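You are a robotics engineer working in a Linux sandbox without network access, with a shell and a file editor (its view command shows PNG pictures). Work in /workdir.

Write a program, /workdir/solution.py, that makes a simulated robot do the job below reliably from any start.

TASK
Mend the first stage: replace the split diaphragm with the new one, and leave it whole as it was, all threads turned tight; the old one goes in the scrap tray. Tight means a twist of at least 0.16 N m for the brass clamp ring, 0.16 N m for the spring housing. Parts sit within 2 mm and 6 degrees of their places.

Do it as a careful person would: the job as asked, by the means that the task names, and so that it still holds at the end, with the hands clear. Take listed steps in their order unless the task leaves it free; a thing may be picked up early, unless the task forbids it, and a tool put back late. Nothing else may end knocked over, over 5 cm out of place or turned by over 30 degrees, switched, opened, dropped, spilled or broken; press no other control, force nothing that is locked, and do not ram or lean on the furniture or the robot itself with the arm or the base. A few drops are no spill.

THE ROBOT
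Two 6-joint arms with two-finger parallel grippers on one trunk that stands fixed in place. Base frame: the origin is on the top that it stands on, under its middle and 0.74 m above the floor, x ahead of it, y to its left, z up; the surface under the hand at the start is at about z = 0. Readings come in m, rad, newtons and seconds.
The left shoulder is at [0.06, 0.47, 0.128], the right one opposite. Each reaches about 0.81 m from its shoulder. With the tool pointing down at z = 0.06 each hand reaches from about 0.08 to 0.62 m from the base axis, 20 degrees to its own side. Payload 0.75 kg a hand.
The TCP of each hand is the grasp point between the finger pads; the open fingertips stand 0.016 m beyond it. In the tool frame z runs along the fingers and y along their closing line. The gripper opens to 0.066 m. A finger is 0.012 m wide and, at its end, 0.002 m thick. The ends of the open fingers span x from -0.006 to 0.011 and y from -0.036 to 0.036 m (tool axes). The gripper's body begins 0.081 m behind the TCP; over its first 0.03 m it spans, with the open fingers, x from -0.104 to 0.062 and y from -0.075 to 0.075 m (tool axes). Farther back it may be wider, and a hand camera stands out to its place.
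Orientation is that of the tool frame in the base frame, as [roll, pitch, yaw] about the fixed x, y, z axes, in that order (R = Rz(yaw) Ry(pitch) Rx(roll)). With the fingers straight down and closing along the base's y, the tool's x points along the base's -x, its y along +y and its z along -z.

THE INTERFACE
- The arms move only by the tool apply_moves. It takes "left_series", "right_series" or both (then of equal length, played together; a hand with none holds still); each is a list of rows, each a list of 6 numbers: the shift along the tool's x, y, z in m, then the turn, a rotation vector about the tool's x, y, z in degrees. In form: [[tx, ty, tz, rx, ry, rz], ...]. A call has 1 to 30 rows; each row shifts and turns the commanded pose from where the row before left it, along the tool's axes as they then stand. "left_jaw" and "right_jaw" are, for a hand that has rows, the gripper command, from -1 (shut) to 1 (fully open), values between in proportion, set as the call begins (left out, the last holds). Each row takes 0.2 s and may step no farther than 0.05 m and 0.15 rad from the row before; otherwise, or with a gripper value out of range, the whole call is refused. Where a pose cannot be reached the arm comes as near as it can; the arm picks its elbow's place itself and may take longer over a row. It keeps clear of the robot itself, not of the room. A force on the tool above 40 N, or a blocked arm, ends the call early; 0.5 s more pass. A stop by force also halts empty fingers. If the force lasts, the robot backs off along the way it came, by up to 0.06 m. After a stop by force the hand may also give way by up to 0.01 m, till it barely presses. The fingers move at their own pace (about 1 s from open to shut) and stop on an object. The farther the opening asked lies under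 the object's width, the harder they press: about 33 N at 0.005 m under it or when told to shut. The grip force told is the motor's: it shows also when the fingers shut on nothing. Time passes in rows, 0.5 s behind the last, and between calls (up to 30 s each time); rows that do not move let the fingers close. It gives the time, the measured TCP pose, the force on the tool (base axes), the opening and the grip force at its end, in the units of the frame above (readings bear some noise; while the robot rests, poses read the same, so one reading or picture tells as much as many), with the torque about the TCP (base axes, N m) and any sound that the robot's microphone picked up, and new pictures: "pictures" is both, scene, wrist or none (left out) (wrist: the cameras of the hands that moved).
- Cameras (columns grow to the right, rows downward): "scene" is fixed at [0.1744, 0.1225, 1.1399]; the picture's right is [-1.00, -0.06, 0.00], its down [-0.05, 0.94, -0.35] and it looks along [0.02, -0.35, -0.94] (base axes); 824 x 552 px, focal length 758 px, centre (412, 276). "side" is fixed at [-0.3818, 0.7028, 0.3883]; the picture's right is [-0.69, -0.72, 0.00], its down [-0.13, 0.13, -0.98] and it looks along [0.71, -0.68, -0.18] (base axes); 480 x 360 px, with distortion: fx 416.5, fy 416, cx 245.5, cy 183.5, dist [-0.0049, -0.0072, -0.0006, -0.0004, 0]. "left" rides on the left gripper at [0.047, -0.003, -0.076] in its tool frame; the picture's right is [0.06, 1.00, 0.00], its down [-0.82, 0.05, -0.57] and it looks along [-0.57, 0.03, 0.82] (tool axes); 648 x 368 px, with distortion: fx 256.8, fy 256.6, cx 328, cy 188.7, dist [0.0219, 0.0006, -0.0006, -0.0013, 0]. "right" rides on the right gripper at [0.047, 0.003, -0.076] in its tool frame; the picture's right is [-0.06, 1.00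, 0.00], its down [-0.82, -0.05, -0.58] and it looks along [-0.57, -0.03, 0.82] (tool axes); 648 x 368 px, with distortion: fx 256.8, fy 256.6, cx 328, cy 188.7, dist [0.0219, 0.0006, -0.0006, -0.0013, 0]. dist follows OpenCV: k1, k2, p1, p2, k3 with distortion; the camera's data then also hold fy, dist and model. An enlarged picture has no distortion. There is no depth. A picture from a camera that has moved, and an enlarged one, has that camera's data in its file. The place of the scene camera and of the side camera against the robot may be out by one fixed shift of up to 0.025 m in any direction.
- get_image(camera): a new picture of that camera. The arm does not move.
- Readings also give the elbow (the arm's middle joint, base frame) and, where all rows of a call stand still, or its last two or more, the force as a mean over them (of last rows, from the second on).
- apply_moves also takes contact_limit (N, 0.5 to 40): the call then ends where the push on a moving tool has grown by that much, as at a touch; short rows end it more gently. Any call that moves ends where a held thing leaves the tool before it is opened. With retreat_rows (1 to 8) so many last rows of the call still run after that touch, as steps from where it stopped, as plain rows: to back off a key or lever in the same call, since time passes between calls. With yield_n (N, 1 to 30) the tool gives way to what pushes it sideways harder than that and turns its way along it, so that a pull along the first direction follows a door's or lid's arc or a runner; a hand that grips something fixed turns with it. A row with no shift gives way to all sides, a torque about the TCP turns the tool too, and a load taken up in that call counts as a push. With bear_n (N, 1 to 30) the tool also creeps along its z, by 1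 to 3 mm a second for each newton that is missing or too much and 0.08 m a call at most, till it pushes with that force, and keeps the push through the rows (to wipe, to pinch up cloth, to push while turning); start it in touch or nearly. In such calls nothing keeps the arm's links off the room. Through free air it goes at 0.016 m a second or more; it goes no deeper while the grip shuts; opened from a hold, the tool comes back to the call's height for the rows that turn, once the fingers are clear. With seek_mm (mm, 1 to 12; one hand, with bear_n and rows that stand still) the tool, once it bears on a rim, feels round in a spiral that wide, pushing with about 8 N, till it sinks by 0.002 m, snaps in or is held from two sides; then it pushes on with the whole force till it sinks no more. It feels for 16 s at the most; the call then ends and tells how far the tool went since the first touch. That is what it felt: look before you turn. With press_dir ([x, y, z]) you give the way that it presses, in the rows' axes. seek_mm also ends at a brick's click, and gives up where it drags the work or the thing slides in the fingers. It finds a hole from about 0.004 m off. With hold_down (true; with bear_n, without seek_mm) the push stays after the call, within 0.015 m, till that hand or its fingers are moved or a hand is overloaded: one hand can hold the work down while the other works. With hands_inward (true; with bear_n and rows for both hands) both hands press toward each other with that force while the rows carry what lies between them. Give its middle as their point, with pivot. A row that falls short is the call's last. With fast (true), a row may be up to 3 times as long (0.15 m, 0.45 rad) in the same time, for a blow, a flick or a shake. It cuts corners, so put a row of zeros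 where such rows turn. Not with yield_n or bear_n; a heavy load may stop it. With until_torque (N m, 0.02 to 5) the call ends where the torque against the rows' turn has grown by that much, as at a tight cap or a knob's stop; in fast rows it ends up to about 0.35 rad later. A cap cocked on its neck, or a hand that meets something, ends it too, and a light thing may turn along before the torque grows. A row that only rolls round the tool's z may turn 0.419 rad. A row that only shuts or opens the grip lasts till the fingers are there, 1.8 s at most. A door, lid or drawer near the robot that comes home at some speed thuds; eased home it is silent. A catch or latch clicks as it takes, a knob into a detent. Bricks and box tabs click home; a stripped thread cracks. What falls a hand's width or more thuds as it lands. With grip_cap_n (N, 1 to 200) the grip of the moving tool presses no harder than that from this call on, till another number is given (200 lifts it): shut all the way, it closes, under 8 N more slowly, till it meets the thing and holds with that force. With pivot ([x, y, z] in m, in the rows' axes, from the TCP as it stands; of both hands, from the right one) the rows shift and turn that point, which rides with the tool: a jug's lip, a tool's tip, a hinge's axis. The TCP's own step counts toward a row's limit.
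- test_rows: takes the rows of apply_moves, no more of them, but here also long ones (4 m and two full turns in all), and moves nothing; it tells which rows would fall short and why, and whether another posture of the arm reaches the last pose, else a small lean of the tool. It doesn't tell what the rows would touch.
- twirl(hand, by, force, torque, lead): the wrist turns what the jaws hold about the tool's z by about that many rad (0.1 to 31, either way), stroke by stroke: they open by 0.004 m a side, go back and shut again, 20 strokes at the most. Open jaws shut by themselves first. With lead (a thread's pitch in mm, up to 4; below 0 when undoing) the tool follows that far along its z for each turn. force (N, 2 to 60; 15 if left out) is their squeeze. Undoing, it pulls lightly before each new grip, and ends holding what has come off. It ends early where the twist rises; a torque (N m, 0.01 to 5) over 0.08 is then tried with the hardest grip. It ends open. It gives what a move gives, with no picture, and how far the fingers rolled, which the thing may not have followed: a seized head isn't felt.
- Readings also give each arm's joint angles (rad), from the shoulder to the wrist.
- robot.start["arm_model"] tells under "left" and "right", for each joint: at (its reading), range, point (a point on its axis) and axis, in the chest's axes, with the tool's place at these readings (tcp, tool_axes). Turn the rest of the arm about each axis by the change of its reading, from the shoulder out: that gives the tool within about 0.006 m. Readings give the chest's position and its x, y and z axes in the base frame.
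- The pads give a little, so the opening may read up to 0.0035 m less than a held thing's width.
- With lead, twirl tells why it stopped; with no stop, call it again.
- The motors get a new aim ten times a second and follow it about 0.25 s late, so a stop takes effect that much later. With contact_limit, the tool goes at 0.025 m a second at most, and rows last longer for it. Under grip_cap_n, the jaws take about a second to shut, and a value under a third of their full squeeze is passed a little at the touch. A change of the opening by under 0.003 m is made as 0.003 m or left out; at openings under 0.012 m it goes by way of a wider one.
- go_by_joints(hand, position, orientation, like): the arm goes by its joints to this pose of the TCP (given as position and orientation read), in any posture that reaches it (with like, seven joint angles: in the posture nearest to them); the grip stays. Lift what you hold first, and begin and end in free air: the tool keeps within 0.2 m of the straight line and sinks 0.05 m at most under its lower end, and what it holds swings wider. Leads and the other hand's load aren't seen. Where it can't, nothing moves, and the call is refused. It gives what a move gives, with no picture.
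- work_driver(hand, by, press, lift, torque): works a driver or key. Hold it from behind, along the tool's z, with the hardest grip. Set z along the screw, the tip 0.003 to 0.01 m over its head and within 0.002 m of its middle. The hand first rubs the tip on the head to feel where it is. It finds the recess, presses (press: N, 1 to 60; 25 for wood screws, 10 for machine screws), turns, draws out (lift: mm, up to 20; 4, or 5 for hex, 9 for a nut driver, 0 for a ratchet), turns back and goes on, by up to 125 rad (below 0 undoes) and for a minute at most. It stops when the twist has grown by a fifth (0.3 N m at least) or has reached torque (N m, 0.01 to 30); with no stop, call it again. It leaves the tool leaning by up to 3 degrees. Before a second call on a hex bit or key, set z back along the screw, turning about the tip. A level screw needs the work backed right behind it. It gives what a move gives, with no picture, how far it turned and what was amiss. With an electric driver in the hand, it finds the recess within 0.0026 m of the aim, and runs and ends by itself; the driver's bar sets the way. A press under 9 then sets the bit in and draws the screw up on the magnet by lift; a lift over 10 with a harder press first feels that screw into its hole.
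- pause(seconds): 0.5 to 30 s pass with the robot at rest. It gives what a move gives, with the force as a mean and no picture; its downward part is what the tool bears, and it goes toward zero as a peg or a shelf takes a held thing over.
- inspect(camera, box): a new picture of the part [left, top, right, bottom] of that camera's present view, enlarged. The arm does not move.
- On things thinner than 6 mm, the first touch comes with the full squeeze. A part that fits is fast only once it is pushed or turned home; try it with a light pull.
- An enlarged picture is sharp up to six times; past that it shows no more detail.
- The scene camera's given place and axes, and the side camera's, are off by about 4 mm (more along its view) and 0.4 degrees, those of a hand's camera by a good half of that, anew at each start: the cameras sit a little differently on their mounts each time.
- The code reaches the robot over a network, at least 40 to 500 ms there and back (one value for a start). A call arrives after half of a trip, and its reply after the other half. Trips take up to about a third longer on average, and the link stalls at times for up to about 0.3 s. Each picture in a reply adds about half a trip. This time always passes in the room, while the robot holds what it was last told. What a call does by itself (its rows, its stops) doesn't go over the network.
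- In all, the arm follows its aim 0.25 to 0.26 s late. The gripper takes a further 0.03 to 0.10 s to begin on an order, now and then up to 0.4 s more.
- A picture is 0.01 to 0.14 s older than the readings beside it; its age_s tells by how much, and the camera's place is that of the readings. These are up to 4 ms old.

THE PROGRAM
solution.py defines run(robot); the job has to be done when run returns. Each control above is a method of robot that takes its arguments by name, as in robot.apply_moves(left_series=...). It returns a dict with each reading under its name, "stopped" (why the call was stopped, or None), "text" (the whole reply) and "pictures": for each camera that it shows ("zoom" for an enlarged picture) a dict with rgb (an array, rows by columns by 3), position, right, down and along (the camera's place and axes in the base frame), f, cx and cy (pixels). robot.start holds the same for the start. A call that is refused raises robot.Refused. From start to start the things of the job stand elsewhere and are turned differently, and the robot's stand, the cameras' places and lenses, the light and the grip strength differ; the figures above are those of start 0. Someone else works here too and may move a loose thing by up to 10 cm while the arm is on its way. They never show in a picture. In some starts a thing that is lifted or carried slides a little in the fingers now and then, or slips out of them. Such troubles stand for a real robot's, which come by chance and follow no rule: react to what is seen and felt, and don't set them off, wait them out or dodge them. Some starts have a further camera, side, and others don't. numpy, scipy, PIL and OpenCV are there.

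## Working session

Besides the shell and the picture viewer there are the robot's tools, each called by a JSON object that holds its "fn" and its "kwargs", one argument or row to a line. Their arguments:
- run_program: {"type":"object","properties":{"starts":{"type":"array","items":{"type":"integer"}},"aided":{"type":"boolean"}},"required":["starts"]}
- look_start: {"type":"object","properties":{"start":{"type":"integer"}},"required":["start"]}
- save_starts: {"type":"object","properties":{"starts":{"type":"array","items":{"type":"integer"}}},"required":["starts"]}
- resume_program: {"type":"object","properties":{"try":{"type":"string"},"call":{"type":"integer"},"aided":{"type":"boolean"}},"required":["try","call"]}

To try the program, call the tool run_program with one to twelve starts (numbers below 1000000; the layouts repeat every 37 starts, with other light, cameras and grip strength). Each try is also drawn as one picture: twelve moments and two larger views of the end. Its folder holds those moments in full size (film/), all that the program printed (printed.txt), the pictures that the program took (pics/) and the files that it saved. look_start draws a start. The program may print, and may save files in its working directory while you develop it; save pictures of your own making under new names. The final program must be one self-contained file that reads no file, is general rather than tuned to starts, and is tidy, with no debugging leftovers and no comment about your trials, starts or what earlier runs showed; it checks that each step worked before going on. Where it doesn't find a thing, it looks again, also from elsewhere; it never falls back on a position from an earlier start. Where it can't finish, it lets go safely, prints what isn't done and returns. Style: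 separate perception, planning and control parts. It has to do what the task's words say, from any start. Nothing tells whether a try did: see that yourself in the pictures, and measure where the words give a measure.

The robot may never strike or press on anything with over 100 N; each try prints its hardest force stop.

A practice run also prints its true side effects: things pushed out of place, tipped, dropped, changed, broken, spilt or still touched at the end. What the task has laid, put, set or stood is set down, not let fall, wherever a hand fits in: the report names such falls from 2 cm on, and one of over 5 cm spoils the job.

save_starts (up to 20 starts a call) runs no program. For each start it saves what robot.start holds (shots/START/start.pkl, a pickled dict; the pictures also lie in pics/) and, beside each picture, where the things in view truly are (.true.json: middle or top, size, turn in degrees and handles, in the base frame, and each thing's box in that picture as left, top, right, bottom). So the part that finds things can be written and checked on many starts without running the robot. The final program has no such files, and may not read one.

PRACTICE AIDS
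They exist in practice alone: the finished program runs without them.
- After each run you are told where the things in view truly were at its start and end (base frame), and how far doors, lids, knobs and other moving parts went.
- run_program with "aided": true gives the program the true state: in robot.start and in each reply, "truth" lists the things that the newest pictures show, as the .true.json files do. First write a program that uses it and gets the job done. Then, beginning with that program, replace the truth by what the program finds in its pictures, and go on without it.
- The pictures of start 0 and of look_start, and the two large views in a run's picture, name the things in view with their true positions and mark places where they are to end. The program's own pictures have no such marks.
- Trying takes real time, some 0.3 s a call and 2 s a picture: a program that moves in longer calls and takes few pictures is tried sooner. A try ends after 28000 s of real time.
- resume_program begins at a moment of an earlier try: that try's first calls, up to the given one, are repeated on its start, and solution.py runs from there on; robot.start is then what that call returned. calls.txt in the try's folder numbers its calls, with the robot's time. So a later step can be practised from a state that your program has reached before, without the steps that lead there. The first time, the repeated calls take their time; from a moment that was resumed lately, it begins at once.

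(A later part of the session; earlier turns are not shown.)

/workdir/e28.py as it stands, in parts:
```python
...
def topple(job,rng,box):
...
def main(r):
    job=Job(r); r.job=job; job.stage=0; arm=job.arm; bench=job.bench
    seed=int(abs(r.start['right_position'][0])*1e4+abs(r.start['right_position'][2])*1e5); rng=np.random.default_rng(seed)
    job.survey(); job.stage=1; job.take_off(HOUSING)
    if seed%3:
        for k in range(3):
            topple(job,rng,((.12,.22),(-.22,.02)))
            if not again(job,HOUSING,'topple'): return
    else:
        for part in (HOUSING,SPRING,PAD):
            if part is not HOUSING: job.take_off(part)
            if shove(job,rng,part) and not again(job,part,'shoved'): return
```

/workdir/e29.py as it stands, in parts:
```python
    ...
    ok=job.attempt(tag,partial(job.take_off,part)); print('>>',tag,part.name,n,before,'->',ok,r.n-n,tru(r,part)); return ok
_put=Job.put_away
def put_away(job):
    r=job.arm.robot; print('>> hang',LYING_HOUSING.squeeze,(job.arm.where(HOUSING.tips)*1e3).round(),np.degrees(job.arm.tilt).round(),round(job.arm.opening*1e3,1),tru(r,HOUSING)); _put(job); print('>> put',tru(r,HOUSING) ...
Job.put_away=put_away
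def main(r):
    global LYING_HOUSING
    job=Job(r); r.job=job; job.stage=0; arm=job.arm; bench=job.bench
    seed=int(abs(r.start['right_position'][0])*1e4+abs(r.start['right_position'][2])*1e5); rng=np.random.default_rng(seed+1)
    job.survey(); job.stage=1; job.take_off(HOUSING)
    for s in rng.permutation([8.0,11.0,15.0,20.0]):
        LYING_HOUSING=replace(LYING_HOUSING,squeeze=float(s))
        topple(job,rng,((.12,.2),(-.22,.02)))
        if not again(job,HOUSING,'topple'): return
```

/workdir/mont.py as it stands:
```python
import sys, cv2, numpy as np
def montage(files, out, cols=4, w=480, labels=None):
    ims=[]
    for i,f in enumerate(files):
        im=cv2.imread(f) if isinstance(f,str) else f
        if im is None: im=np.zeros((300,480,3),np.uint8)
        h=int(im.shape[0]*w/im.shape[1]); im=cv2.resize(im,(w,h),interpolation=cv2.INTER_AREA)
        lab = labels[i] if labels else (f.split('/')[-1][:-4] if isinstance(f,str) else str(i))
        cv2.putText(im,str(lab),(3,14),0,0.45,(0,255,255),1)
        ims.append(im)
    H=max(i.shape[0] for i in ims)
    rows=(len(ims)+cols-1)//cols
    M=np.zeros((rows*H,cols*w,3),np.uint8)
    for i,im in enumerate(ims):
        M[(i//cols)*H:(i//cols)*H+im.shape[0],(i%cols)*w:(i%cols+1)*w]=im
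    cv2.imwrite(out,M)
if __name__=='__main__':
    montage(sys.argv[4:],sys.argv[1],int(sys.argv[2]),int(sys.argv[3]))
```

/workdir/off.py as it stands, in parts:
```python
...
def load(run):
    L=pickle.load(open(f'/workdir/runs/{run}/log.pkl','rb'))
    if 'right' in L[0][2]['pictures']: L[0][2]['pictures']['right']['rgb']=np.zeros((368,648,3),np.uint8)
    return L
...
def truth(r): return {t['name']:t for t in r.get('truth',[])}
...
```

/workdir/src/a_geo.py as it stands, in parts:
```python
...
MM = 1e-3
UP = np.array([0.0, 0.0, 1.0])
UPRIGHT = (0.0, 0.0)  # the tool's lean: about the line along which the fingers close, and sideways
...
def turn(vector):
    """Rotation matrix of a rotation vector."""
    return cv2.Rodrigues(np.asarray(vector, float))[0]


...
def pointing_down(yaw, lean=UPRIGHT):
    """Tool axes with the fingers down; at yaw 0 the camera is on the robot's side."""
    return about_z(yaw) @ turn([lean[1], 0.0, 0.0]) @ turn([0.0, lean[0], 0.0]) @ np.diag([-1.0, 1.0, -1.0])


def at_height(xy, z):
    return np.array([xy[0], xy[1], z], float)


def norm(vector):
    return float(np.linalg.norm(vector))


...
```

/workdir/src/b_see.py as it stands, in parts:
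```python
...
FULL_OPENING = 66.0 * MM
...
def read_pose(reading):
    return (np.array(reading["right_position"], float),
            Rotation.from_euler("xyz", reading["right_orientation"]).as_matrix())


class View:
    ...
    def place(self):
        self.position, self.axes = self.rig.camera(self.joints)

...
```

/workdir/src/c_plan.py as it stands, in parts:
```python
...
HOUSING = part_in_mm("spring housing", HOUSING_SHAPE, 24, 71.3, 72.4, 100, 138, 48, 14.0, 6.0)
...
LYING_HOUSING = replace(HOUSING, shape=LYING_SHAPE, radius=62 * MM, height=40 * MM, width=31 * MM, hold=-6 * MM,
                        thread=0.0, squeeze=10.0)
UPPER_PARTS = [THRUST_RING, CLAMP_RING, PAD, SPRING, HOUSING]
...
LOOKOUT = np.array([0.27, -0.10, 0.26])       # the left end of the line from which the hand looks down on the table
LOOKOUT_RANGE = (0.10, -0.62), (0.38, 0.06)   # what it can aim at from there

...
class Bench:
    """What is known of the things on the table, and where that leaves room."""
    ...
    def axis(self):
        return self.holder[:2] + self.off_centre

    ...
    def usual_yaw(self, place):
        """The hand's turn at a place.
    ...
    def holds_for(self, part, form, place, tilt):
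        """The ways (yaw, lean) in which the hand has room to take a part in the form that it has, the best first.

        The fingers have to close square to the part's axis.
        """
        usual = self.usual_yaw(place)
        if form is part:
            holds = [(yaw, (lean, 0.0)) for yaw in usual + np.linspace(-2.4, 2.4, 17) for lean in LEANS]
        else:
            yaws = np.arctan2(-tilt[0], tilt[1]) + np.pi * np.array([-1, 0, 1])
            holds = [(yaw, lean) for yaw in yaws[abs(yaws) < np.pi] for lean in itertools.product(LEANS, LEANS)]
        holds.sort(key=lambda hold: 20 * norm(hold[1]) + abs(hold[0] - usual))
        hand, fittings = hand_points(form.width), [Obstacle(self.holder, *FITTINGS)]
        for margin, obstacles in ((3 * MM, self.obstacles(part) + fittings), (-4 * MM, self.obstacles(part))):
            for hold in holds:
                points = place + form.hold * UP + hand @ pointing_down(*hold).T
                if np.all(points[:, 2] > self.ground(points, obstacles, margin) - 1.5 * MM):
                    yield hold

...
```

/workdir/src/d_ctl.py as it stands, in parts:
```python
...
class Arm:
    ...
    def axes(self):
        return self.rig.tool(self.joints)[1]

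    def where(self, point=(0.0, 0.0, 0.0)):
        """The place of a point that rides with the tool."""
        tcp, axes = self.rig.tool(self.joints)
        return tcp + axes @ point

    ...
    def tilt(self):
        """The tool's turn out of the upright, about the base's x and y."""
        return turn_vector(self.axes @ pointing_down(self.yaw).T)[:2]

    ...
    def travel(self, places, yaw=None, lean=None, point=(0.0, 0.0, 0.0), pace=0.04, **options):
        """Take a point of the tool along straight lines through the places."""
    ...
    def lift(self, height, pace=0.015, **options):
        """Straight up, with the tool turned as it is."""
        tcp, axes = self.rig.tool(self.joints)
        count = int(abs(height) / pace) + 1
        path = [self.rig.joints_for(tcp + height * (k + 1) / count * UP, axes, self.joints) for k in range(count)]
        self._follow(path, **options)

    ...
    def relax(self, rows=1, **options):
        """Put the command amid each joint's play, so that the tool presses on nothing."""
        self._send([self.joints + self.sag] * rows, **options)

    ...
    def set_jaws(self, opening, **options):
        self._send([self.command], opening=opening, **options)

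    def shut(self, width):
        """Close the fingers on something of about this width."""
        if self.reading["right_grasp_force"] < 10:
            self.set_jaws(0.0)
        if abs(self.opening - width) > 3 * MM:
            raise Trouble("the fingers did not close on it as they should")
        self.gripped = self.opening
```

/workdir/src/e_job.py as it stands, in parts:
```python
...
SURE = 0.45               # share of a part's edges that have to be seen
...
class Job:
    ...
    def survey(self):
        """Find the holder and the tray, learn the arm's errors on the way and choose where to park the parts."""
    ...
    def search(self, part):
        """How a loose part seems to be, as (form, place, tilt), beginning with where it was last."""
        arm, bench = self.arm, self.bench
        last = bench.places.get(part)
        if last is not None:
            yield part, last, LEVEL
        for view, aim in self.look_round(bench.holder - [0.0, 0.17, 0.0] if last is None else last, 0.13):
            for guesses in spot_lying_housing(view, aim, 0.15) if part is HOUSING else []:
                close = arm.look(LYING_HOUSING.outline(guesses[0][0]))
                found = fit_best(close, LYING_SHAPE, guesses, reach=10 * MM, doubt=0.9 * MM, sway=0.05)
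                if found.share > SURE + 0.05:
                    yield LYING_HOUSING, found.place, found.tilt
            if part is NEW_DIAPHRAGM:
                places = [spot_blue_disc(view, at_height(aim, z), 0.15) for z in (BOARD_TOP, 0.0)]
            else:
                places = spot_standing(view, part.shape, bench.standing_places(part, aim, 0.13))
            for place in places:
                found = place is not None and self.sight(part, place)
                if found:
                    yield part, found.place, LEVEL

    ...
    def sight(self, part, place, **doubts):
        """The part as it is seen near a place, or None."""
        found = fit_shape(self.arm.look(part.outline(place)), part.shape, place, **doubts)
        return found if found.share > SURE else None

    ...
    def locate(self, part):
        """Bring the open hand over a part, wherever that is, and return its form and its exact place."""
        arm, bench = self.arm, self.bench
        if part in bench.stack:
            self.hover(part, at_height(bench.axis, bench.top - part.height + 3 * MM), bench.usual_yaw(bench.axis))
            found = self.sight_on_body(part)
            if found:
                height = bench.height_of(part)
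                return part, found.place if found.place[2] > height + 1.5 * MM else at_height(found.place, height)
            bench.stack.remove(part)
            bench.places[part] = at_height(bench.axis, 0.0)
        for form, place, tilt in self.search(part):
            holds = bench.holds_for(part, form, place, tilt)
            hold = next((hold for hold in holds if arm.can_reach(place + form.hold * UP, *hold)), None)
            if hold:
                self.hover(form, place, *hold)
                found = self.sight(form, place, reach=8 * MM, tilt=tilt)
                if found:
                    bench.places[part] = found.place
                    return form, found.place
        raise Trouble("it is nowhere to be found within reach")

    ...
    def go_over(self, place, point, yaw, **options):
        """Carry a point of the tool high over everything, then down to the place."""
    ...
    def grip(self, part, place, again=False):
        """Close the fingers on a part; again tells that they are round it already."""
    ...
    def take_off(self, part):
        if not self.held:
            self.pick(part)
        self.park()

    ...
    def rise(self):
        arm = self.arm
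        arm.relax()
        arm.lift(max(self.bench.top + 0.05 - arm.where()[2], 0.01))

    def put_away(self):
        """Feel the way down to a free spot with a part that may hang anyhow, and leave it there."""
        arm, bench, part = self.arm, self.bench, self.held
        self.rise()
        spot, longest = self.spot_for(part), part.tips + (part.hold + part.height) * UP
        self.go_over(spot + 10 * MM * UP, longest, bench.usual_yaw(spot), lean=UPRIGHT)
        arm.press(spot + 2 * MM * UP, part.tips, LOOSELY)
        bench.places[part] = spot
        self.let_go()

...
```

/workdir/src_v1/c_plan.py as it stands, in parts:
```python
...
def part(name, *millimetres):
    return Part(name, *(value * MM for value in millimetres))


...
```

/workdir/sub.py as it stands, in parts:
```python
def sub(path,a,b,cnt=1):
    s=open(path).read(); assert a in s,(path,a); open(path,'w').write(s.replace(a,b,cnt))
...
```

```bash
cd /workdir && python3 - <<'E'
exec(open('off.py').read())
from collections import defaultdict
H=[];Far=defaultdict(lambda:0)
for run in sorted(glob.glob('runs/033_*')+glob.glob('runs/032_*')):
    L=pickle.load(open(run+'/log.pkl','rb')); last=None
    T={}
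    for i,l in enumerate(L):
        t=truth(l[2]).get('spring housing') if l[2] else None
        if t: last=t
        T[i]=last
    for f in pickle.load(open(run+'/fits.pkl','rb')):
        if norm(f['tilt'])>1.3:
            t=T[f['n']]; true=t['tilt']>100 and t['tilt']<110 and norm(f['place'][:2]-t['centre'][:2])<0.05
            if 'fit_best' in f['by']: k=(run,f['n'],true); Far[k]=max(Far[k],f['share'])
            else: H.append((true,round(f['share'],2)))
print('hover',sorted(s for t,s in H if t),[s for t,s in H if not t])
print('far true',np.sort([s for k,s in Far.items() if k[2]]).round(2))
print('far false',np.sort([s for k,s in Far.items() if not k[2]]).round(2)[-30:])
E
```

```text
hover [np.float64(0.35), np.float64(0.39), np.float64(0.44), np.float64(0.44), np.float64(0.46), np.float64(0.5), np.float64(0.5), np.float64(0.51), np.float64(0.57), np.float64(0.57), np.float64(0.57), np.float64(0.57), np.float64(0.58), np.float64(0.58), np.float64(0.6), np.float64(0.6), np.float64(0.61), np.float64(0.62), np.float64(0.62), np.float64(0.64), np.float64(0.65), np.float64(0.65), np.float64(0.66), np.float64(0.67), np.float64(0.67), np.float64(0.68), np.float64(0.68), np.float64(0.69), np.float64(0.69), np.float64(0.7), np.float64(0.7), np.float64(0.7), np.float64(0.7), np.float64(0.72), np.float64(0.72), np.float64(0.72), np.float64(0.74), np.float64(0.75), np.float64(0.75), np.float64(0.75), np.float64(0.75), np.float64(0.78), np.float64(0.78), np.float64(0.88)] [np.float64(0.19), np.float64(0.26), np.float64(0.22), np.float64(0.3), np.float64(0.24), np.float64(0.2), np.float64(0.2), np.float64(0.36), np.float64(0.38), np.float64(0.19), np.float64(0.3), np.float64(0.25), np.float64(0.22), np.float64(0.35), np.float64(0.41), np.float64(0.2)]
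far true [0.17 0.18 0.19 0.2  0.2  0.2  0.2  0.21 0.22 0.22 0.22 0.22 0.22 0.22 0.23 0.25 0.26 0.28 0.28 0.36 0.38 0.39 0.4  0.4  0.43 0.43 0.43 0.44 0.44 0.46 0.47 0.47 0.47
 0.47 0.48 0.48 0.48 0.48 0.49 0.49 0.49 0.5  0.5  0.5  0.5  0.5  0.5  0.51 0.51 0.51 0.51 0.51 0.52 0.52 0.52 0.52 0.52 0.52 0.53 0.53 0.53 0.54 0.54 0.54 0.54 0.55
 0.55 0.55 0.55 0.56 0.56 0.57 0.58 0.59 0.59 0.6  0.6  0.6  0.6  0.61 0.61 0.62 0.62 0.62 0.64 0.65 0.65 0.66 0.66 0.67 0.67]
far false [0.58 0.58 0.58 0.59 0.6  0.6  0.61 0.62 0.62 0.63 0.63 0.64 0.65 0.65 0.65 0.65 0.65 0.66 0.66 0.66 0.67 0.67 0.69 0.69 0.7  0.7  0.71 0.71 0.71 0.81]
```

```bash
cd /workdir && python3 - <<'E'
exec(open('off.py').read())
from collections import defaultdict
Far={}
for run in sorted(glob.glob('runs/033_*')+glob.glob('runs/032_*')):
    L=pickle.load(open(run+'/log.pkl','rb')); last=None
    T={}
    for i,l in enumerate(L):
        t=truth(l[2]).get('spring housing') if l[2] else None
        if t: last=t
        T[i]=last
    for f in pickle.load(open(run+'/fits.pkl','rb')):
        if norm(f['tilt'])>1.3 and 'fit_best' in f['by']:
            t=T[f['n']]; true=t['tilt']>100 and t['tilt']<110 and norm(f['place'][:2]-t['centre'][:2])<0.05
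            k=(run,f['n'])
            if not true and f['share']>Far.get(k,(0.38,))[0]: Far[k]=(f['share'],f['place'],t['centre'],t['tilt'])
G=defaultdict(list)
for (run,n),(s,p,c,t) in Far.items(): G[(run[5:],tuple((np.round(p[:2]/0.02)*20).astype(int).tolist()),tuple(c[:2]),t)].append((n,round(float(s),2)))
for k,v in G.items(): print(k,len(v),v[0],max(s for _,s in v))
E
```

```text
('032_start1', (280, -300), (0.244, -0.067), 105) 1 (168, 0.45) 0.45
('032_start4', (260, -200), (0.276, -0.209), 80) 2 (132, 0.42) 0.42
('032_start4', (300, -240), (0.276, -0.209), 80) 3 (139, 0.42) 0.43
('032_start4', (220, -320), (0.276, -0.209), 80) 1 (151, 0.51) 0.51
('032_start4', (400, -180), (0.276, -0.209), 80) 1 (190, 0.38) 0.38
('032_start4', (240, -320), (0.276, -0.209), 80) 4 (210, 0.49) 0.56
('032_start4', (400, -240), (0.276, -0.209), 80) 1 (277, 0.38) 0.38
('032_start4', (280, -240), (0.276, -0.209), 80) 2 (313, 0.44) 0.44
('032_start4', (280, -200), (0.276, -0.209), 80) 1 (363, 0.38) 0.38
('032_start5', (420, -140), (0.146, -0.015), 0) 1 (433, 0.38) 0.38
('032_start6', (240, -280), (0.082, 0.065), 105) 1 (349, 0.58) 0.58
('033_start1', (280, -540), (0.184, -0.122), 105) 1 (318, 0.65) 0.65
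('033_start3', (260, -340), (0.26, -0.144), 144) 9 (106, 0.47) 0.57
('033_start3', (280, -460), (0.26, -0.144), 144) 12 (151, 0.41) 0.71
('033_start3', (280, -300), (0.26, -0.144), 144) 3 (153, 0.62) 0.7
('033_start3', (280, -480), (0.26, -0.144), 144) 8 (187, 0.39) 0.67
('033_start3', (280, -280), (0.26, -0.144), 144) 4 (262, 0.69) 0.69
('033_start3', (260, -460), (0.26, -0.144), 144) 2 (289, 0.45) 0.63
('033_start3', (260, -360), (0.26, -0.144), 144) 1 (549, 0.39) 0.39
('033_start3', (260, -400), (0.26, -0.144), 144) 1 (1105, 0.81) 0.81
('033_start3', (300, -440), (0.26, -0.144), 144) 1 (1218, 0.52) 0.52
('033_start4', (220, -320), (0.27, -0.001), 105) 4 (232, 0.41) 0.43
('033_start4', (280, -300), (0.27, -0.001), 105) 4 (270, 0.69) 0.71
('033_start4', (260, -260), (0.27, -0.001), 105) 3 (289, 0.42) 0.47
('033_start7', (260, -280), (0.278, -0.134), 141) 6 (115, 0.58) 0.66
```

```bash
cd /workdir && python3 - <<'E'
from sub import *
b,c,d,e='src/b_see.py','src/c_plan.py','src/d_ctl.py','src/e_job.py'
sub(c,"LOOKOUT_RANGE = (0.10, -0.62), (0.38, 0.06)","LOOKOUT_RANGE = (0.14, -0.62), (0.38, 0.06)")
sub(e,"if found.share > SURE + 0.05:","if found.share > 0.8 * SURE:")
sub(e,"found = self.sight(form, place, reach=8 * MM, tilt=tilt)","found = self.sight(form, place, reach=8 * MM, tilt=tilt, sway=0.01 if form is part else 0.06)")
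sub(e,"""part.tips + (part.hold + part.height) * UP
        self.go_over(spot + 10 * MM * UP, longest, bench.usual_yaw(spot), lean=UPRIGHT)
""","""part.tips + part.height * UP
        arm.travel([at_height(spot, bench.top + 20 * MM), spot + 10 * MM * UP], bench.usual_yaw(spot), UPRIGHT, longest)
""")
E
cat > e30.py <<'E'
def tru(r):
    r.get_image(camera='scene'); t=r.truth['spring housing']; return t['centre'],t['tilt']
def lay(job,rng,upright):
    arm,bench=job.arm,job.bench
    job.rise()
    p=np.array([rng.uniform(.18,.2),rng.uniform(-.08,-.05),0.064 if upright else 0.022]); yaw=bench.usual_yaw(p)+rng.uniform(0,0.6)
    arm.travel([at_height(p,0.16)],yaw,UPRIGHT,HOUSING.tips)
    arm.travel(p,yaw,(0.75*rng.choice([-1,1]),0.0) if upright else UPRIGHT,HOUSING.tips)
    arm.set_jaws(FULL_OPENING); job.held=None; arm.lift(0.06); arm.robot.pause(seconds=3)
def main(r):
    global LYING_HOUSING
    job=Job(r); r.job=job; job.stage=0; arm=job.arm; bench=job.bench
    seed=int(abs(r.start['right_position'][0])*1e4+abs(r.start['right_position'][2])*1e5); rng=np.random.default_rng(seed+2)
    job.survey(); job.stage=1; job.take_off(HOUSING)
    orig=Bench.holds_for; want=[0.0]
    def holds_for(self,part,form,place,tilt):
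        H=list(orig(self,part,form,place,tilt))
        if form is not part:
            neck=turn([tilt[0],tilt[1],0])[:2,2]
            H.sort(key=lambda h:abs(-pointing_down(*h)[:2,2]@neck-want[0])*3+abs(h[1][1]))
        return iter(H)
    Bench.holds_for=holds_for
    for k in range(16):
        if r.n>560: break
        cap,depth,want[0]=float(rng.choice([3,4,5,7])),rng.choice([3,4.5,6]),rng.choice([0,0.25,0.45])
        LYING_HOUSING=replace(LYING_HOUSING,squeeze=cap,hold=-depth*MM)
        try:
            c,t=tru(r)
            if t>115 or 20<t<95: print('>> stuck',c,t); return
            bench.places[HOUSING]=at_height(c,0.0)
            if t>20:
                S=job.search
                def search(part):
                    g=S(part); next(g); yield from g
                job.search=search
            try: form,place=job.locate(HOUSING)
            finally: vars(job).pop('search',None)
            if form is HOUSING:
                job.grip(replace(HOUSING,hold=0.06,width=0.03,thread=0.0),place); job.held=HOUSING; lay(job,rng,True); continue
            neck=place[:2]-np.array(c[:2]); a=np.degrees(np.arcsin(-arm.axes[:2,2]@neck/norm(neck))); bank=np.degrees(np.arcsin(arm.axes[2,1]))
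            job.grip(form,place); job.held=HOUSING; w0=arm.opening; f0=arm.reading['right_grasp_force']
            tag=f'>> cap {cap} depth {depth} lean {a:.0f} bank {bank:.0f} w {w0*1e3:.1f} f {f0}'
            try:
                arm.lift(0.012,pace=0.004); arm.lift(0.049,pace=0.005); w1=arm.opening
                arm.set_jaws(0.0,grip_cap_n=200); arm.shut(form.width)
            except Trouble as e:
                r.pause(seconds=2); print(tag,'LOST at',round(arm.where(HOUSING.tips)[2]*1e3),'ends',tru(r)[1]); raise
            c,t=tru(r); tips=arm.where(HOUSING.tips)
            print(tag,'hang',t,'w',round(w1*1e3,1),'tips-centre',round(norm(tips-c)*1e3))
            lay(job,rng,t<50)
        except Trouble as e:
            print('>> trouble',e); job.held=None; arm.gripped=0.0; arm.relax(opening=FULL_OPENING); job.rise()
E
./mk.sh e30.py
```

```text
(no output)
```

{"fn": "run_program", "kwargs": {
  "starts": [0,1,2,3,4,5,6,7],
  "aided": true
}}

```text
start 0: the program ran to its end; ended at 410 s after 322 calls; force stops 0; side effects: none; picture: runs/034_start0/film.png
truly, at the start (base frame, m): first stage body middle [0.273, -0.318, 0.045], turned -115.0 degrees; new diaphragm middle [0.281, -0.492, 0.023], turned -112.0 degrees; spring housing middle [0.273, -0.318, 0.108], turned -115.0 degrees; reducer scrap top [0.303, -0.118, 0.004], turned -102.0 degrees; orange towel middle [0.248, 0.31, 0.019], its own corners [[0.218, 0.262, 0.003], [0.162, 0.346, 0.003], [0.197, 0.359, 0.04], [0.371, 0.225, 0.003]], 36% lying open; first stage leaflet middle [0.485, -0.27, 0.133], turned -87.0 degrees; new part board middle [0.278, -0.49, 0.009], turned -112.0 degrees
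truly, at the end (base frame, m): first stage body middle [0.273, -0.318, 0.045], turned -115.0 degrees; new diaphragm middle [0.281, -0.492, 0.023], turned -112.0 degrees; main spring middle [0.273, -0.318, 0.116], turned -115.0 degrees; red spring guide middle [0.273, -0.318, 0.131], turned -115.0 degrees; brass clamp ring middle [0.273, -0.318, 0.091], turned -115.0 degrees; spring housing middle [0.209, -0.066, 0.023], turned -172.0 degrees; reducer scrap top [0.303, -0.118, 0.004], turned -102.0 degrees; scrap tray middle [0.303, -0.118, 0.011], turned -102.0 degrees; first stage leaflet middle [0.485, -0.27, 0.133], turned -87.0 degrees; orange towel middle [0.248, 0.31, 0.019], its own corners [[0.218, 0.262, 0.003], [0.162, 0.346, 0.003], [0.197, 0.359, 0.04], [0.371, 0.225, 0.003]], 36% lying open; new part board middle [0.278, -0.49, 0.009], turned -112.0 degrees

start 1: the program ran to its end; ended at 121 s after 87 calls; force stops 0; side effects: none; picture: runs/034_start1/film.png
truly, at the start (base frame, m): first stage body middle [0.291, -0.348, 0.045], turned -81.0 degrees; new diaphragm middle [0.314, -0.532, 0.023], turned -89.0 degrees; spring housing middle [0.291, -0.348, 0.108], turned -81.0 degrees; reducer scrap top [0.319, -0.114, 0.004], turned -79.0 degrees; first stage leaflet middle [0.508, -0.288, 0.133], turned -93.0 degrees; orange towel middle [0.247, 0.31, 0.019], its own corners [[0.218, 0.262, 0.003], [0.162, 0.346, 0.003], [0.197, 0.359, 0.04], [0.371, 0.226, 0.003]], 36% lying open; scrap tray middle [0.319, -0.114, 0.011], turned -79.0 degrees; new part board middle [0.31, -0.532, 0.009], turned -89.0 degrees
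truly, at the end (base frame, m): first stage body middle [0.291, -0.348, 0.045], turned -81.0 degrees; new diaphragm middle [0.314, -0.532, 0.023], turned -89.0 degrees; main spring middle [0.291, -0.348, 0.116], turned -81.0 degrees; red spring guide middle [0.291, -0.348, 0.131], turned -81.0 degrees; brass clamp ring middle [0.291, -0.348, 0.091], turned -81.0 degrees; spring housing middle [0.201, -0.079, 0.036], turned -110.0 degrees; reducer scrap top [0.319, -0.114, 0.004], turned -79.0 degrees; scrap tray middle [0.319, -0.114, 0.011], turned -79.0 degrees; orange towel middle [0.247, 0.31, 0.019], its own corners [[0.218, 0.262, 0.003], [0.162, 0.346, 0.003], [0.197, 0.359, 0.04], [0.371, 0.226, 0.003]], 36% lying open; first stage leaflet middle [0.508, -0.288, 0.133], turned -93.0 degrees

start 2: the program ran to its end; ended at 166 s after 106 calls; force stops 0; side effects: none; picture: runs/034_start2/film.png
truly, at the start (base frame, m): first stage body middle [0.275, -0.31, 0.045], turned -82.0 degrees; new diaphragm middle [0.299, -0.526, 0.023], turned -57.0 degrees; spring housing middle [0.275, -0.31, 0.108], turned -82.0 degrees; reducer scrap top [0.311, -0.133, 0.004], turned -91.0 degrees; orange towel middle [0.248, 0.31, 0.019], its own corners [[0.218, 0.262, 0.003], [0.162, 0.346, 0.003], [0.197, 0.359, 0.04], [0.371, 0.225, 0.003]], 36% lying open; first stage leaflet middle [0.505, -0.304, 0.133], turned -98.0 degrees; scrap tray middle [0.311, -0.133, 0.011], turned -91.0 degrees; new part board middle [0.296, -0.528, 0.009], turned -57.0 degrees
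truly, at the end (base frame, m): first stage body middle [0.275, -0.31, 0.045], turned -82.0 degrees; new diaphragm middle [0.299, -0.526, 0.023], turned -57.0 degrees; main spring middle [0.275, -0.31, 0.116], turned -82.0 degrees; red spring guide middle [0.275, -0.31, 0.131], turned -82.0 degrees; brass clamp ring middle [0.275, -0.31, 0.091], turned -82.0 degrees; spring housing middle [0.123, 0.053, 0.036], turned -159.0 degrees; reducer scrap top [0.311, -0.133, 0.004], turned -91.0 degrees; scrap tray middle [0.311, -0.133, 0.011], turned -91.0 degrees; orange towel middle [0.248, 0.31, 0.019], its own corners [[0.218, 0.262, 0.003], [0.162, 0.346, 0.003], [0.197, 0.359, 0.04], [0.371, 0.225, 0.003]], 36% lying open; first stage leaflet middle [0.505, -0.304, 0.133], turned -98.0 degrees

start 3: the program ran to its end; ended at 155 s after 104 calls; force stops 0; side effects: none; picture: runs/034_start3/film.png
truly, at the start (base frame, m): first stage body middle [0.285, -0.335, 0.045], turned -83.0 degrees; new diaphragm middle [0.308, -0.487, 0.023], turned -81.0 degrees; spring housing middle [0.285, -0.335, 0.108], turned -83.0 degrees; reducer scrap top [0.309, -0.126, 0.004], turned -87.0 degrees; first stage leaflet middle [0.506, -0.318, 0.133], turned -85.0 degrees; orange towel middle [0.247, 0.31, 0.019], its own corners [[0.218, 0.262, 0.003], [0.162, 0.346, 0.003], [0.197, 0.359, 0.04], [0.371, 0.226, 0.003]], 36% lying open; new part board middle [0.304, -0.487, 0.009], turned -81.0 degrees; scrap tray middle [0.309, -0.126, 0.011], turned -87.0 degrees
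truly, at the end (base frame, m): first stage body middle [0.285, -0.335, 0.045], turned -83.0 degrees; new diaphragm middle [0.308, -0.487, 0.023], turned -81.0 degrees; main spring middle [0.285, -0.335, 0.116], turned -83.0 degrees; red spring guide middle [0.285, -0.335, 0.131], turned -83.0 degrees; brass clamp ring middle [0.285, -0.335, 0.091], turned -83.0 degrees; spring housing middle [0.189, -0.06, 0.036], turned 176.0 degrees; reducer scrap top [0.309, -0.126, 0.004], turned -87.0 degrees; scrap tray middle [0.309, -0.126, 0.011], turned -87.0 degrees; orange towel middle [0.247, 0.31, 0.019], its own corners [[0.218, 0.262, 0.003], [0.162, 0.346, 0.003], [0.197, 0.359, 0.04], [0.371, 0.226, 0.003]], 36% lying open; first stage leaflet middle [0.506, -0.318, 0.133], turned -85.0 degrees

start 4: the program ran to its end; ended at 139 s after 97 calls; force stops 0; side effects: none; picture: runs/034_start4/film.png
truly, at the start (base frame, m): first stage body middle [0.268, -0.306, 0.045], turned -88.0 degrees; new diaphragm middle [0.317, -0.534, 0.023], turned -112.0 degrees; spring housing middle [0.268, -0.306, 0.108], turned -88.0 degrees; reducer scrap top [0.315, -0.132, 0.004], turned -84.0 degrees; first stage leaflet middle [0.512, -0.342, 0.133], turned -83.0 degrees; orange towel middle [0.247, 0.31, 0.019], its own corners [[0.218, 0.262, 0.003], [0.162, 0.346, 0.003], [0.197, 0.359, 0.04], [0.371, 0.226, 0.003]], 36% lying open; new part board middle [0.313, -0.533, 0.009], turned -112.0 degrees; scrap tray middle [0.315, -0.132, 0.011], turned -84.0 degrees
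truly, at the end (base frame, m): first stage body middle [0.268, -0.306, 0.045], turned -88.0 degrees; new diaphragm middle [0.317, -0.534, 0.023], turned -112.0 degrees; main spring middle [0.268, -0.306, 0.116], turned -88.0 degrees; red spring guide middle [0.268, -0.306, 0.131], turned -88.0 degrees; brass clamp ring middle [0.268, -0.306, 0.091], turned -88.0 degrees; spring housing middle [0.188, -0.049, 0.023], turned 173.0 degrees; reducer scrap top [0.315, -0.132, 0.004], turned -84.0 degrees; scrap tray middle [0.315, -0.132, 0.011], turned -84.0 degrees; orange towel middle [0.247, 0.31, 0.019], its own corners [[0.218, 0.262, 0.003], [0.162, 0.346, 0.003], [0.197, 0.359, 0.04], [0.371, 0.226, 0.003]], 36% lying open; first stage leaflet middle [0.512, -0.342, 0.133], turned -83.0 degrees

start 5: the program ran to its end; ended at 977 s after 571 calls; force stops 0; side effects: none; picture: runs/034_start5/film.png
truly, at the start (base frame, m): first stage body middle [0.283, -0.334, 0.045], turned -102.0 degrees; new diaphragm middle [0.271, -0.535, 0.023], turned -109.0 degrees; spring housing middle [0.283, -0.334, 0.108], turned -102.0 degrees; reducer scrap top [0.32, -0.135, 0.004], turned -82.0 degrees; first stage leaflet middle [0.493, -0.335, 0.133], turned -91.0 degrees; orange towel middle [0.247, 0.31, 0.019], its own corners [[0.218, 0.262, 0.003], [0.162, 0.346, 0.003], [0.197, 0.359, 0.04], [0.371, 0.226, 0.003]], 36% lying open; new part board middle [0.268, -0.534, 0.009], turned -109.0 degrees
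truly, at the end (base frame, m): first stage body middle [0.282, -0.333, 0.045], turned -101.0 degrees; new diaphragm middle [0.271, -0.535, 0.023], turned -109.0 degrees; main spring middle [0.282, -0.333, 0.116], turned -101.0 degrees; red spring guide middle [0.282, -0.333, 0.131], turned -101.0 degrees; brass clamp ring middle [0.282, -0.333, 0.091], turned -101.0 degrees; spring housing middle [0.183, -0.059, 0.023], turned -177.0 degrees; reducer scrap top [0.32, -0.135, 0.004], turned -82.0 degrees; scrap tray middle [0.32, -0.135, 0.011], turned -82.0 degrees; orange towel middle [0.247, 0.31, 0.019], its own corners [[0.218, 0.262, 0.003], [0.162, 0.346, 0.003], [0.197, 0.359, 0.04], [0.371, 0.226, 0.003]], 36% lying open; first stage leaflet middle [0.493, -0.335, 0.133], turned -91.0 degrees

start 6: the program ran to its end; ended at 138 s after 88 calls; force stops 0; side effects: none; picture: runs/034_start6/film.png
truly, at the start (base frame, m): first stage body middle [0.278, -0.3, 0.045], turned -110.0 degrees; new diaphragm middle [0.309, -0.493, 0.023], turned -101.0 degrees; spring housing middle [0.278, -0.3, 0.108], turned -110.0 degrees; reducer scrap top [0.303, -0.123, 0.004], turned -87.0 degrees; first stage leaflet middle [0.502, -0.268, 0.133], turned -95.0 degrees; orange towel middle [0.248, 0.31, 0.019], its own corners [[0.218, 0.262, 0.003], [0.162, 0.346, 0.003], [0.197, 0.359, 0.04], [0.371, 0.225, 0.003]], 36% lying open; new part board middle [0.305, -0.492, 0.009], turned -101.0 degrees; scrap tray middle [0.303, -0.123, 0.011], turned -87.0 degrees
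truly, at the end (base frame, m): first stage body middle [0.276, -0.299, 0.045], turned -109.0 degrees; new diaphragm middle [0.309, -0.493, 0.023], turned -101.0 degrees; main spring middle [0.276, -0.299, 0.116], turned -109.0 degrees; red spring guide middle [0.276, -0.299, 0.131], turned -109.0 degrees; brass clamp ring middle [0.276, -0.299, 0.091], turned -109.0 degrees; spring housing middle [0.197, -0.056, 0.023], turned 173.0 degrees; reducer scrap top [0.303, -0.123, 0.004], turned -87.0 degrees; scrap tray middle [0.303, -0.123, 0.011], turned -87.0 degrees; orange towel middle [0.248, 0.31, 0.019], its own corners [[0.218, 0.262, 0.003], [0.162, 0.346, 0.003], [0.197, 0.359, 0.04], [0.371, 0.225, 0.003]], 36% lying open; first stage leaflet middle [0.502, -0.268, 0.133], turned -95.0 degrees

start 7: the program ran to its end; ended at 235 s after 144 calls; force stops 0; side effects: none; picture: runs/034_start7/film.png
truly, at the start (base frame, m): first stage body middle [0.273, -0.298, 0.045], turned -99.0 degrees; new diaphragm middle [0.295, -0.514, 0.023], turned -59.0 degrees; spring housing middle [0.273, -0.298, 0.108], turned -99.0 degrees; reducer scrap top [0.31, -0.14, 0.004], turned -90.0 degrees; first stage leaflet middle [0.483, -0.297, 0.133], turned -95.0 degrees; scrap tray middle [0.31, -0.14, 0.011], turned -90.0 degrees; orange towel middle [0.248, 0.31, 0.019], its own corners [[0.218, 0.262, 0.003], [0.162, 0.346, 0.003], [0.197, 0.359, 0.04], [0.371, 0.225, 0.003]], 36% lying open; new part board middle [0.292, -0.516, 0.009], turned -59.0 degrees
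truly, at the end (base frame, m): first stage body middle [0.269, -0.296, 0.045], turned -96.0 degrees; new diaphragm middle [0.295, -0.514, 0.023], turned -59.0 degrees; main spring middle [0.269, -0.296, 0.116], turned -96.0 degrees; red spring guide middle [0.269, -0.296, 0.131], turned -96.0 degrees; brass clamp ring middle [0.269, -0.296, 0.091], turned -96.0 degrees; spring housing middle [0.185, -0.052, 0.023], turned 174.0 degrees; reducer scrap top [0.31, -0.14, 0.004], turned -90.0 degrees; scrap tray middle [0.31, -0.14, 0.011], turned -90.0 degrees; orange towel middle [0.248, 0.31, 0.019], its own corners [[0.218, 0.262, 0.003], [0.162, 0.346, 0.003], [0.197, 0.359, 0.04], [0.371, 0.225, 0.003]], 36% lying open; first stage leaflet middle [0.483, -0.297, 0.133], turned -95.0 degrees
```

```bash
cd /workdir; for s in 0 1 2 3 4 5 6 7; do echo "--- $s"; grep ">> \|Traceback\|Error" runs/034_start$s/out.txt | cut -c3-130; done; tail -5 runs/034_start1/out.txt | cut -c1-200
```

```text
--- 0
 trouble the arm stopped: out of reach
 cap 5.0 depth 6.0 lean -1 bank -0 w 29.3 f 5.1 hang 26 w 29.3 tips-centre 29
 cap 7.0 depth 6.0 lean -0 bank -1 w 31.0 f 6.4 hang 31 w 29.3 tips-centre 25
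 trouble the arm stopped: out of reach
 cap 5.0 depth 6.0 lean -16 bank 14 w 32.2 f 4.4 hang 37 w 29.6 tips-centre 34
 trouble the arm stopped: out of reach
aceback (most recent call last):
aceback (most recent call last):
  print('>> trouble',e); job.held=None; arm.gripped=0.0; arm.relax(opening=FULL_OPENING); job.rise()
--- 1
 trouble the arm stopped: out of reach
aceback (most recent call last):
aceback (most recent call last):
  print('>> trouble',e); job.held=None; arm.gripped=0.0; arm.relax(opening=FULL_OPENING); job.rise()
--- 2
 cap 7.0 depth 3.0 lean -0 bank -0 w 29.4 f 9.3 hang 27 w 29.4 tips-centre 34
 trouble the arm stopped: out of reach
aceback (most recent call last):
aceback (most recent call last):
  print('>> trouble',e); job.held=None; arm.gripped=0.0; arm.relax(opening=FULL_OPENING); job.rise()
--- 3
 cap 5.0 depth 4.5 lean -0 bank -0 w 29.4 f 6.1 hang 31 w 29.4 tips-centre 30
 trouble the arm stopped: out of reach
aceback (most recent call last):
aceback (most recent call last):
  print('>> trouble',e); job.held=None; arm.gripped=0.0; arm.relax(opening=FULL_OPENING); job.rise()
--- 4
 trouble the arm stopped: out of reach
aceback (most recent call last):
aceback (most recent call last):
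  print('>> trouble',e); job.held=None; arm.gripped=0.0; arm.relax(opening=FULL_OPENING); job.rise()
--- 5
 cap 7.0 depth 6.0 lean -0 bank -0 w 29.7 f 4.7 hang 14 w 29.7 tips-centre 28
 cap 5.0 depth 4.5 lean 14 bank 0 w 29.7 f 5.7 hang 4 w 29.4 tips-centre 36
 cap 3.0 depth 6.0 lean -0 bank -0 w 29.4 f 3.8 hang 22 w 29.4 tips-centre 33
 trouble the arm stopped: out of reach
 cap 7.0 depth 3.0 lean 14 bank -0 w 30.0 f 6.7 hang 72 w 29.7 tips-centre 29
 cap 3.0 depth 6.0 lean 0 bank -0 w 31.4 f 2.6 hang 37 w 29.7 tips-centre 32
 cap 3.0 depth 3.0 lean 14 bank -0 w 30.5 f 3.4 LOST at 76 ends 0
 trouble the arm stopped: stopped in row 1 (right hand): the held thing left the tool; the commanded pose is now the measured on
 cap 4.0 depth 4.5 lean -0 bank -0 w 29.7 f 5.2 hang 25 w 29.4 tips-centre 31
 cap 3.0 depth 3.0 lean 14 bank 0 w 30.5 f 4.4 hang 6 w 29.7 tips-centre 36
 cap 7.0 depth 3.0 lean 13 bank -0 w 31.9 f 5.4 hang 61 w 29.4 tips-centre 30
 cap 5.0 depth 6.0 lean 14 bank 0 w 31.1 f 5.1 hang 32 w 29.1 tips-centre 30
--- 6
 trouble the arm stopped: out of reach
aceback (most recent call last):
aceback (most recent call last):
  print('>> trouble',e); job.held=None; arm.gripped=0.0; arm.relax(opening=FULL_OPENING); job.rise()
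--- 7
 cap 3.0 depth 6.0 lean -0 bank -1 w 31.0 f 2.5 hang 3 w 29.8 tips-centre 33
 cap 4.0 depth 6.0 lean -0 bank 0 w 30.7 f 5.0 hang 5 w 29.5 tips-centre 32
 trouble the arm stopped: out of reach
aceback (most recent call last):
aceback (most recent call last):
  print('>> trouble',e); job.held=None; arm.gripped=0.0; arm.relax(opening=FULL_OPENING); job.rise()
  File "solution.py", line 956, in _send
    raise Trouble(f"the arm stopped: {stopped}")
<run_path>.Trouble: the arm stopped: out of reach
== mark 86 failed stage 1
[{'name': 'new diaphragm', 'centre': [0.314, -0.532, 0.023], 'size': [0.026, 0.026, 0.013], 'yaw': -89.0, 'tilt': 0, 'foot_top_z': [0.017, 0.03]}, {'name': 'main spring', 'centre': [0.291, -0.348, 0.1
```

```bash
cd /workdir && python3 - <<'E'
from sub import *
b,c,d,e='src/b_see.py','src/c_plan.py','src/d_ctl.py','src/e_job.py'
sub(c,"squeeze=10.0)","squeeze=3.5)")
sub(c,"""        holds.sort(key=lambda hold: 20 * norm(hold[1]) + abs(hold[0] - usual))
""","""        to_top = turn([tilt[0], tilt[1], 0.0])[:2, 2]
        holds.sort(key=lambda hold: 20 * norm(pointing_down(*hold)[:2, 2] + 0.25 * to_top) + abs(hold[0] - usual))
""")
sub(c,"        The fingers have to close square to the part's axis.\n","        The fingers have to close square to the part's axis.  If that lies, the hand had\n        best lean toward its top, so that coming upright helps to raise the part.\n")
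sub(d,"""        if self.reading["right_grasp_force"] < 10:
            self.set_jaws(0.0)
""","""        for _ in range(2):
            if self.reading["right_grasp_force"] < 10:
                self.set_jaws(0.0)
""")
s=open('e28.py').read()
s=s.replace("def main(r):","""_put=Job.put_away
def put_away(job):
    r=job.arm.robot; p=job.held; print('>> hang',(job.arm.where(p.tips)*1e3).round(),np.degrees(job.arm.tilt).round(),round(job.arm.opening*1e3,1),tru(r,p)); _put(job); print('>> put',tru(r,p))
Job.put_away=put_away
def main(r):""").replace("rng=np.random.default_rng(seed)","rng=np.random.default_rng(seed+5)").replace("topple(job,rng,((.12,.22),(-.22,.02)))","topple(job,rng,((.12,.2),(-.22,.02)))")
open('e28.py','w').write(s)
E
python3 t23.py | head -5; ./mk.sh e28.py; cat > rs.sh <<'E'
#!/bin/bash
for d in runs/$1_start*; do echo "--- $d"; grep ">> \|Trying to\|Traceback\|thud\|MOVED scrap" $d/out.txt | sed 's/Trying to [a-z]*: /  T: /; s/spring housing//; s/first had to be.*/stood/; s/is nowhere.*/nowhere/; s/np.float64//g; s/\(\.[0-9][0-9][0-9]\)[0-9]*/\1/g' | uniq -c | cut -c5-125; done
E
chmod +x rs.sh
```

```text
118 0.8392314910888672
[[ 0.    -0.004]
 [ 0.     0.   ]
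 [ 0.034  0.008]] 153
```

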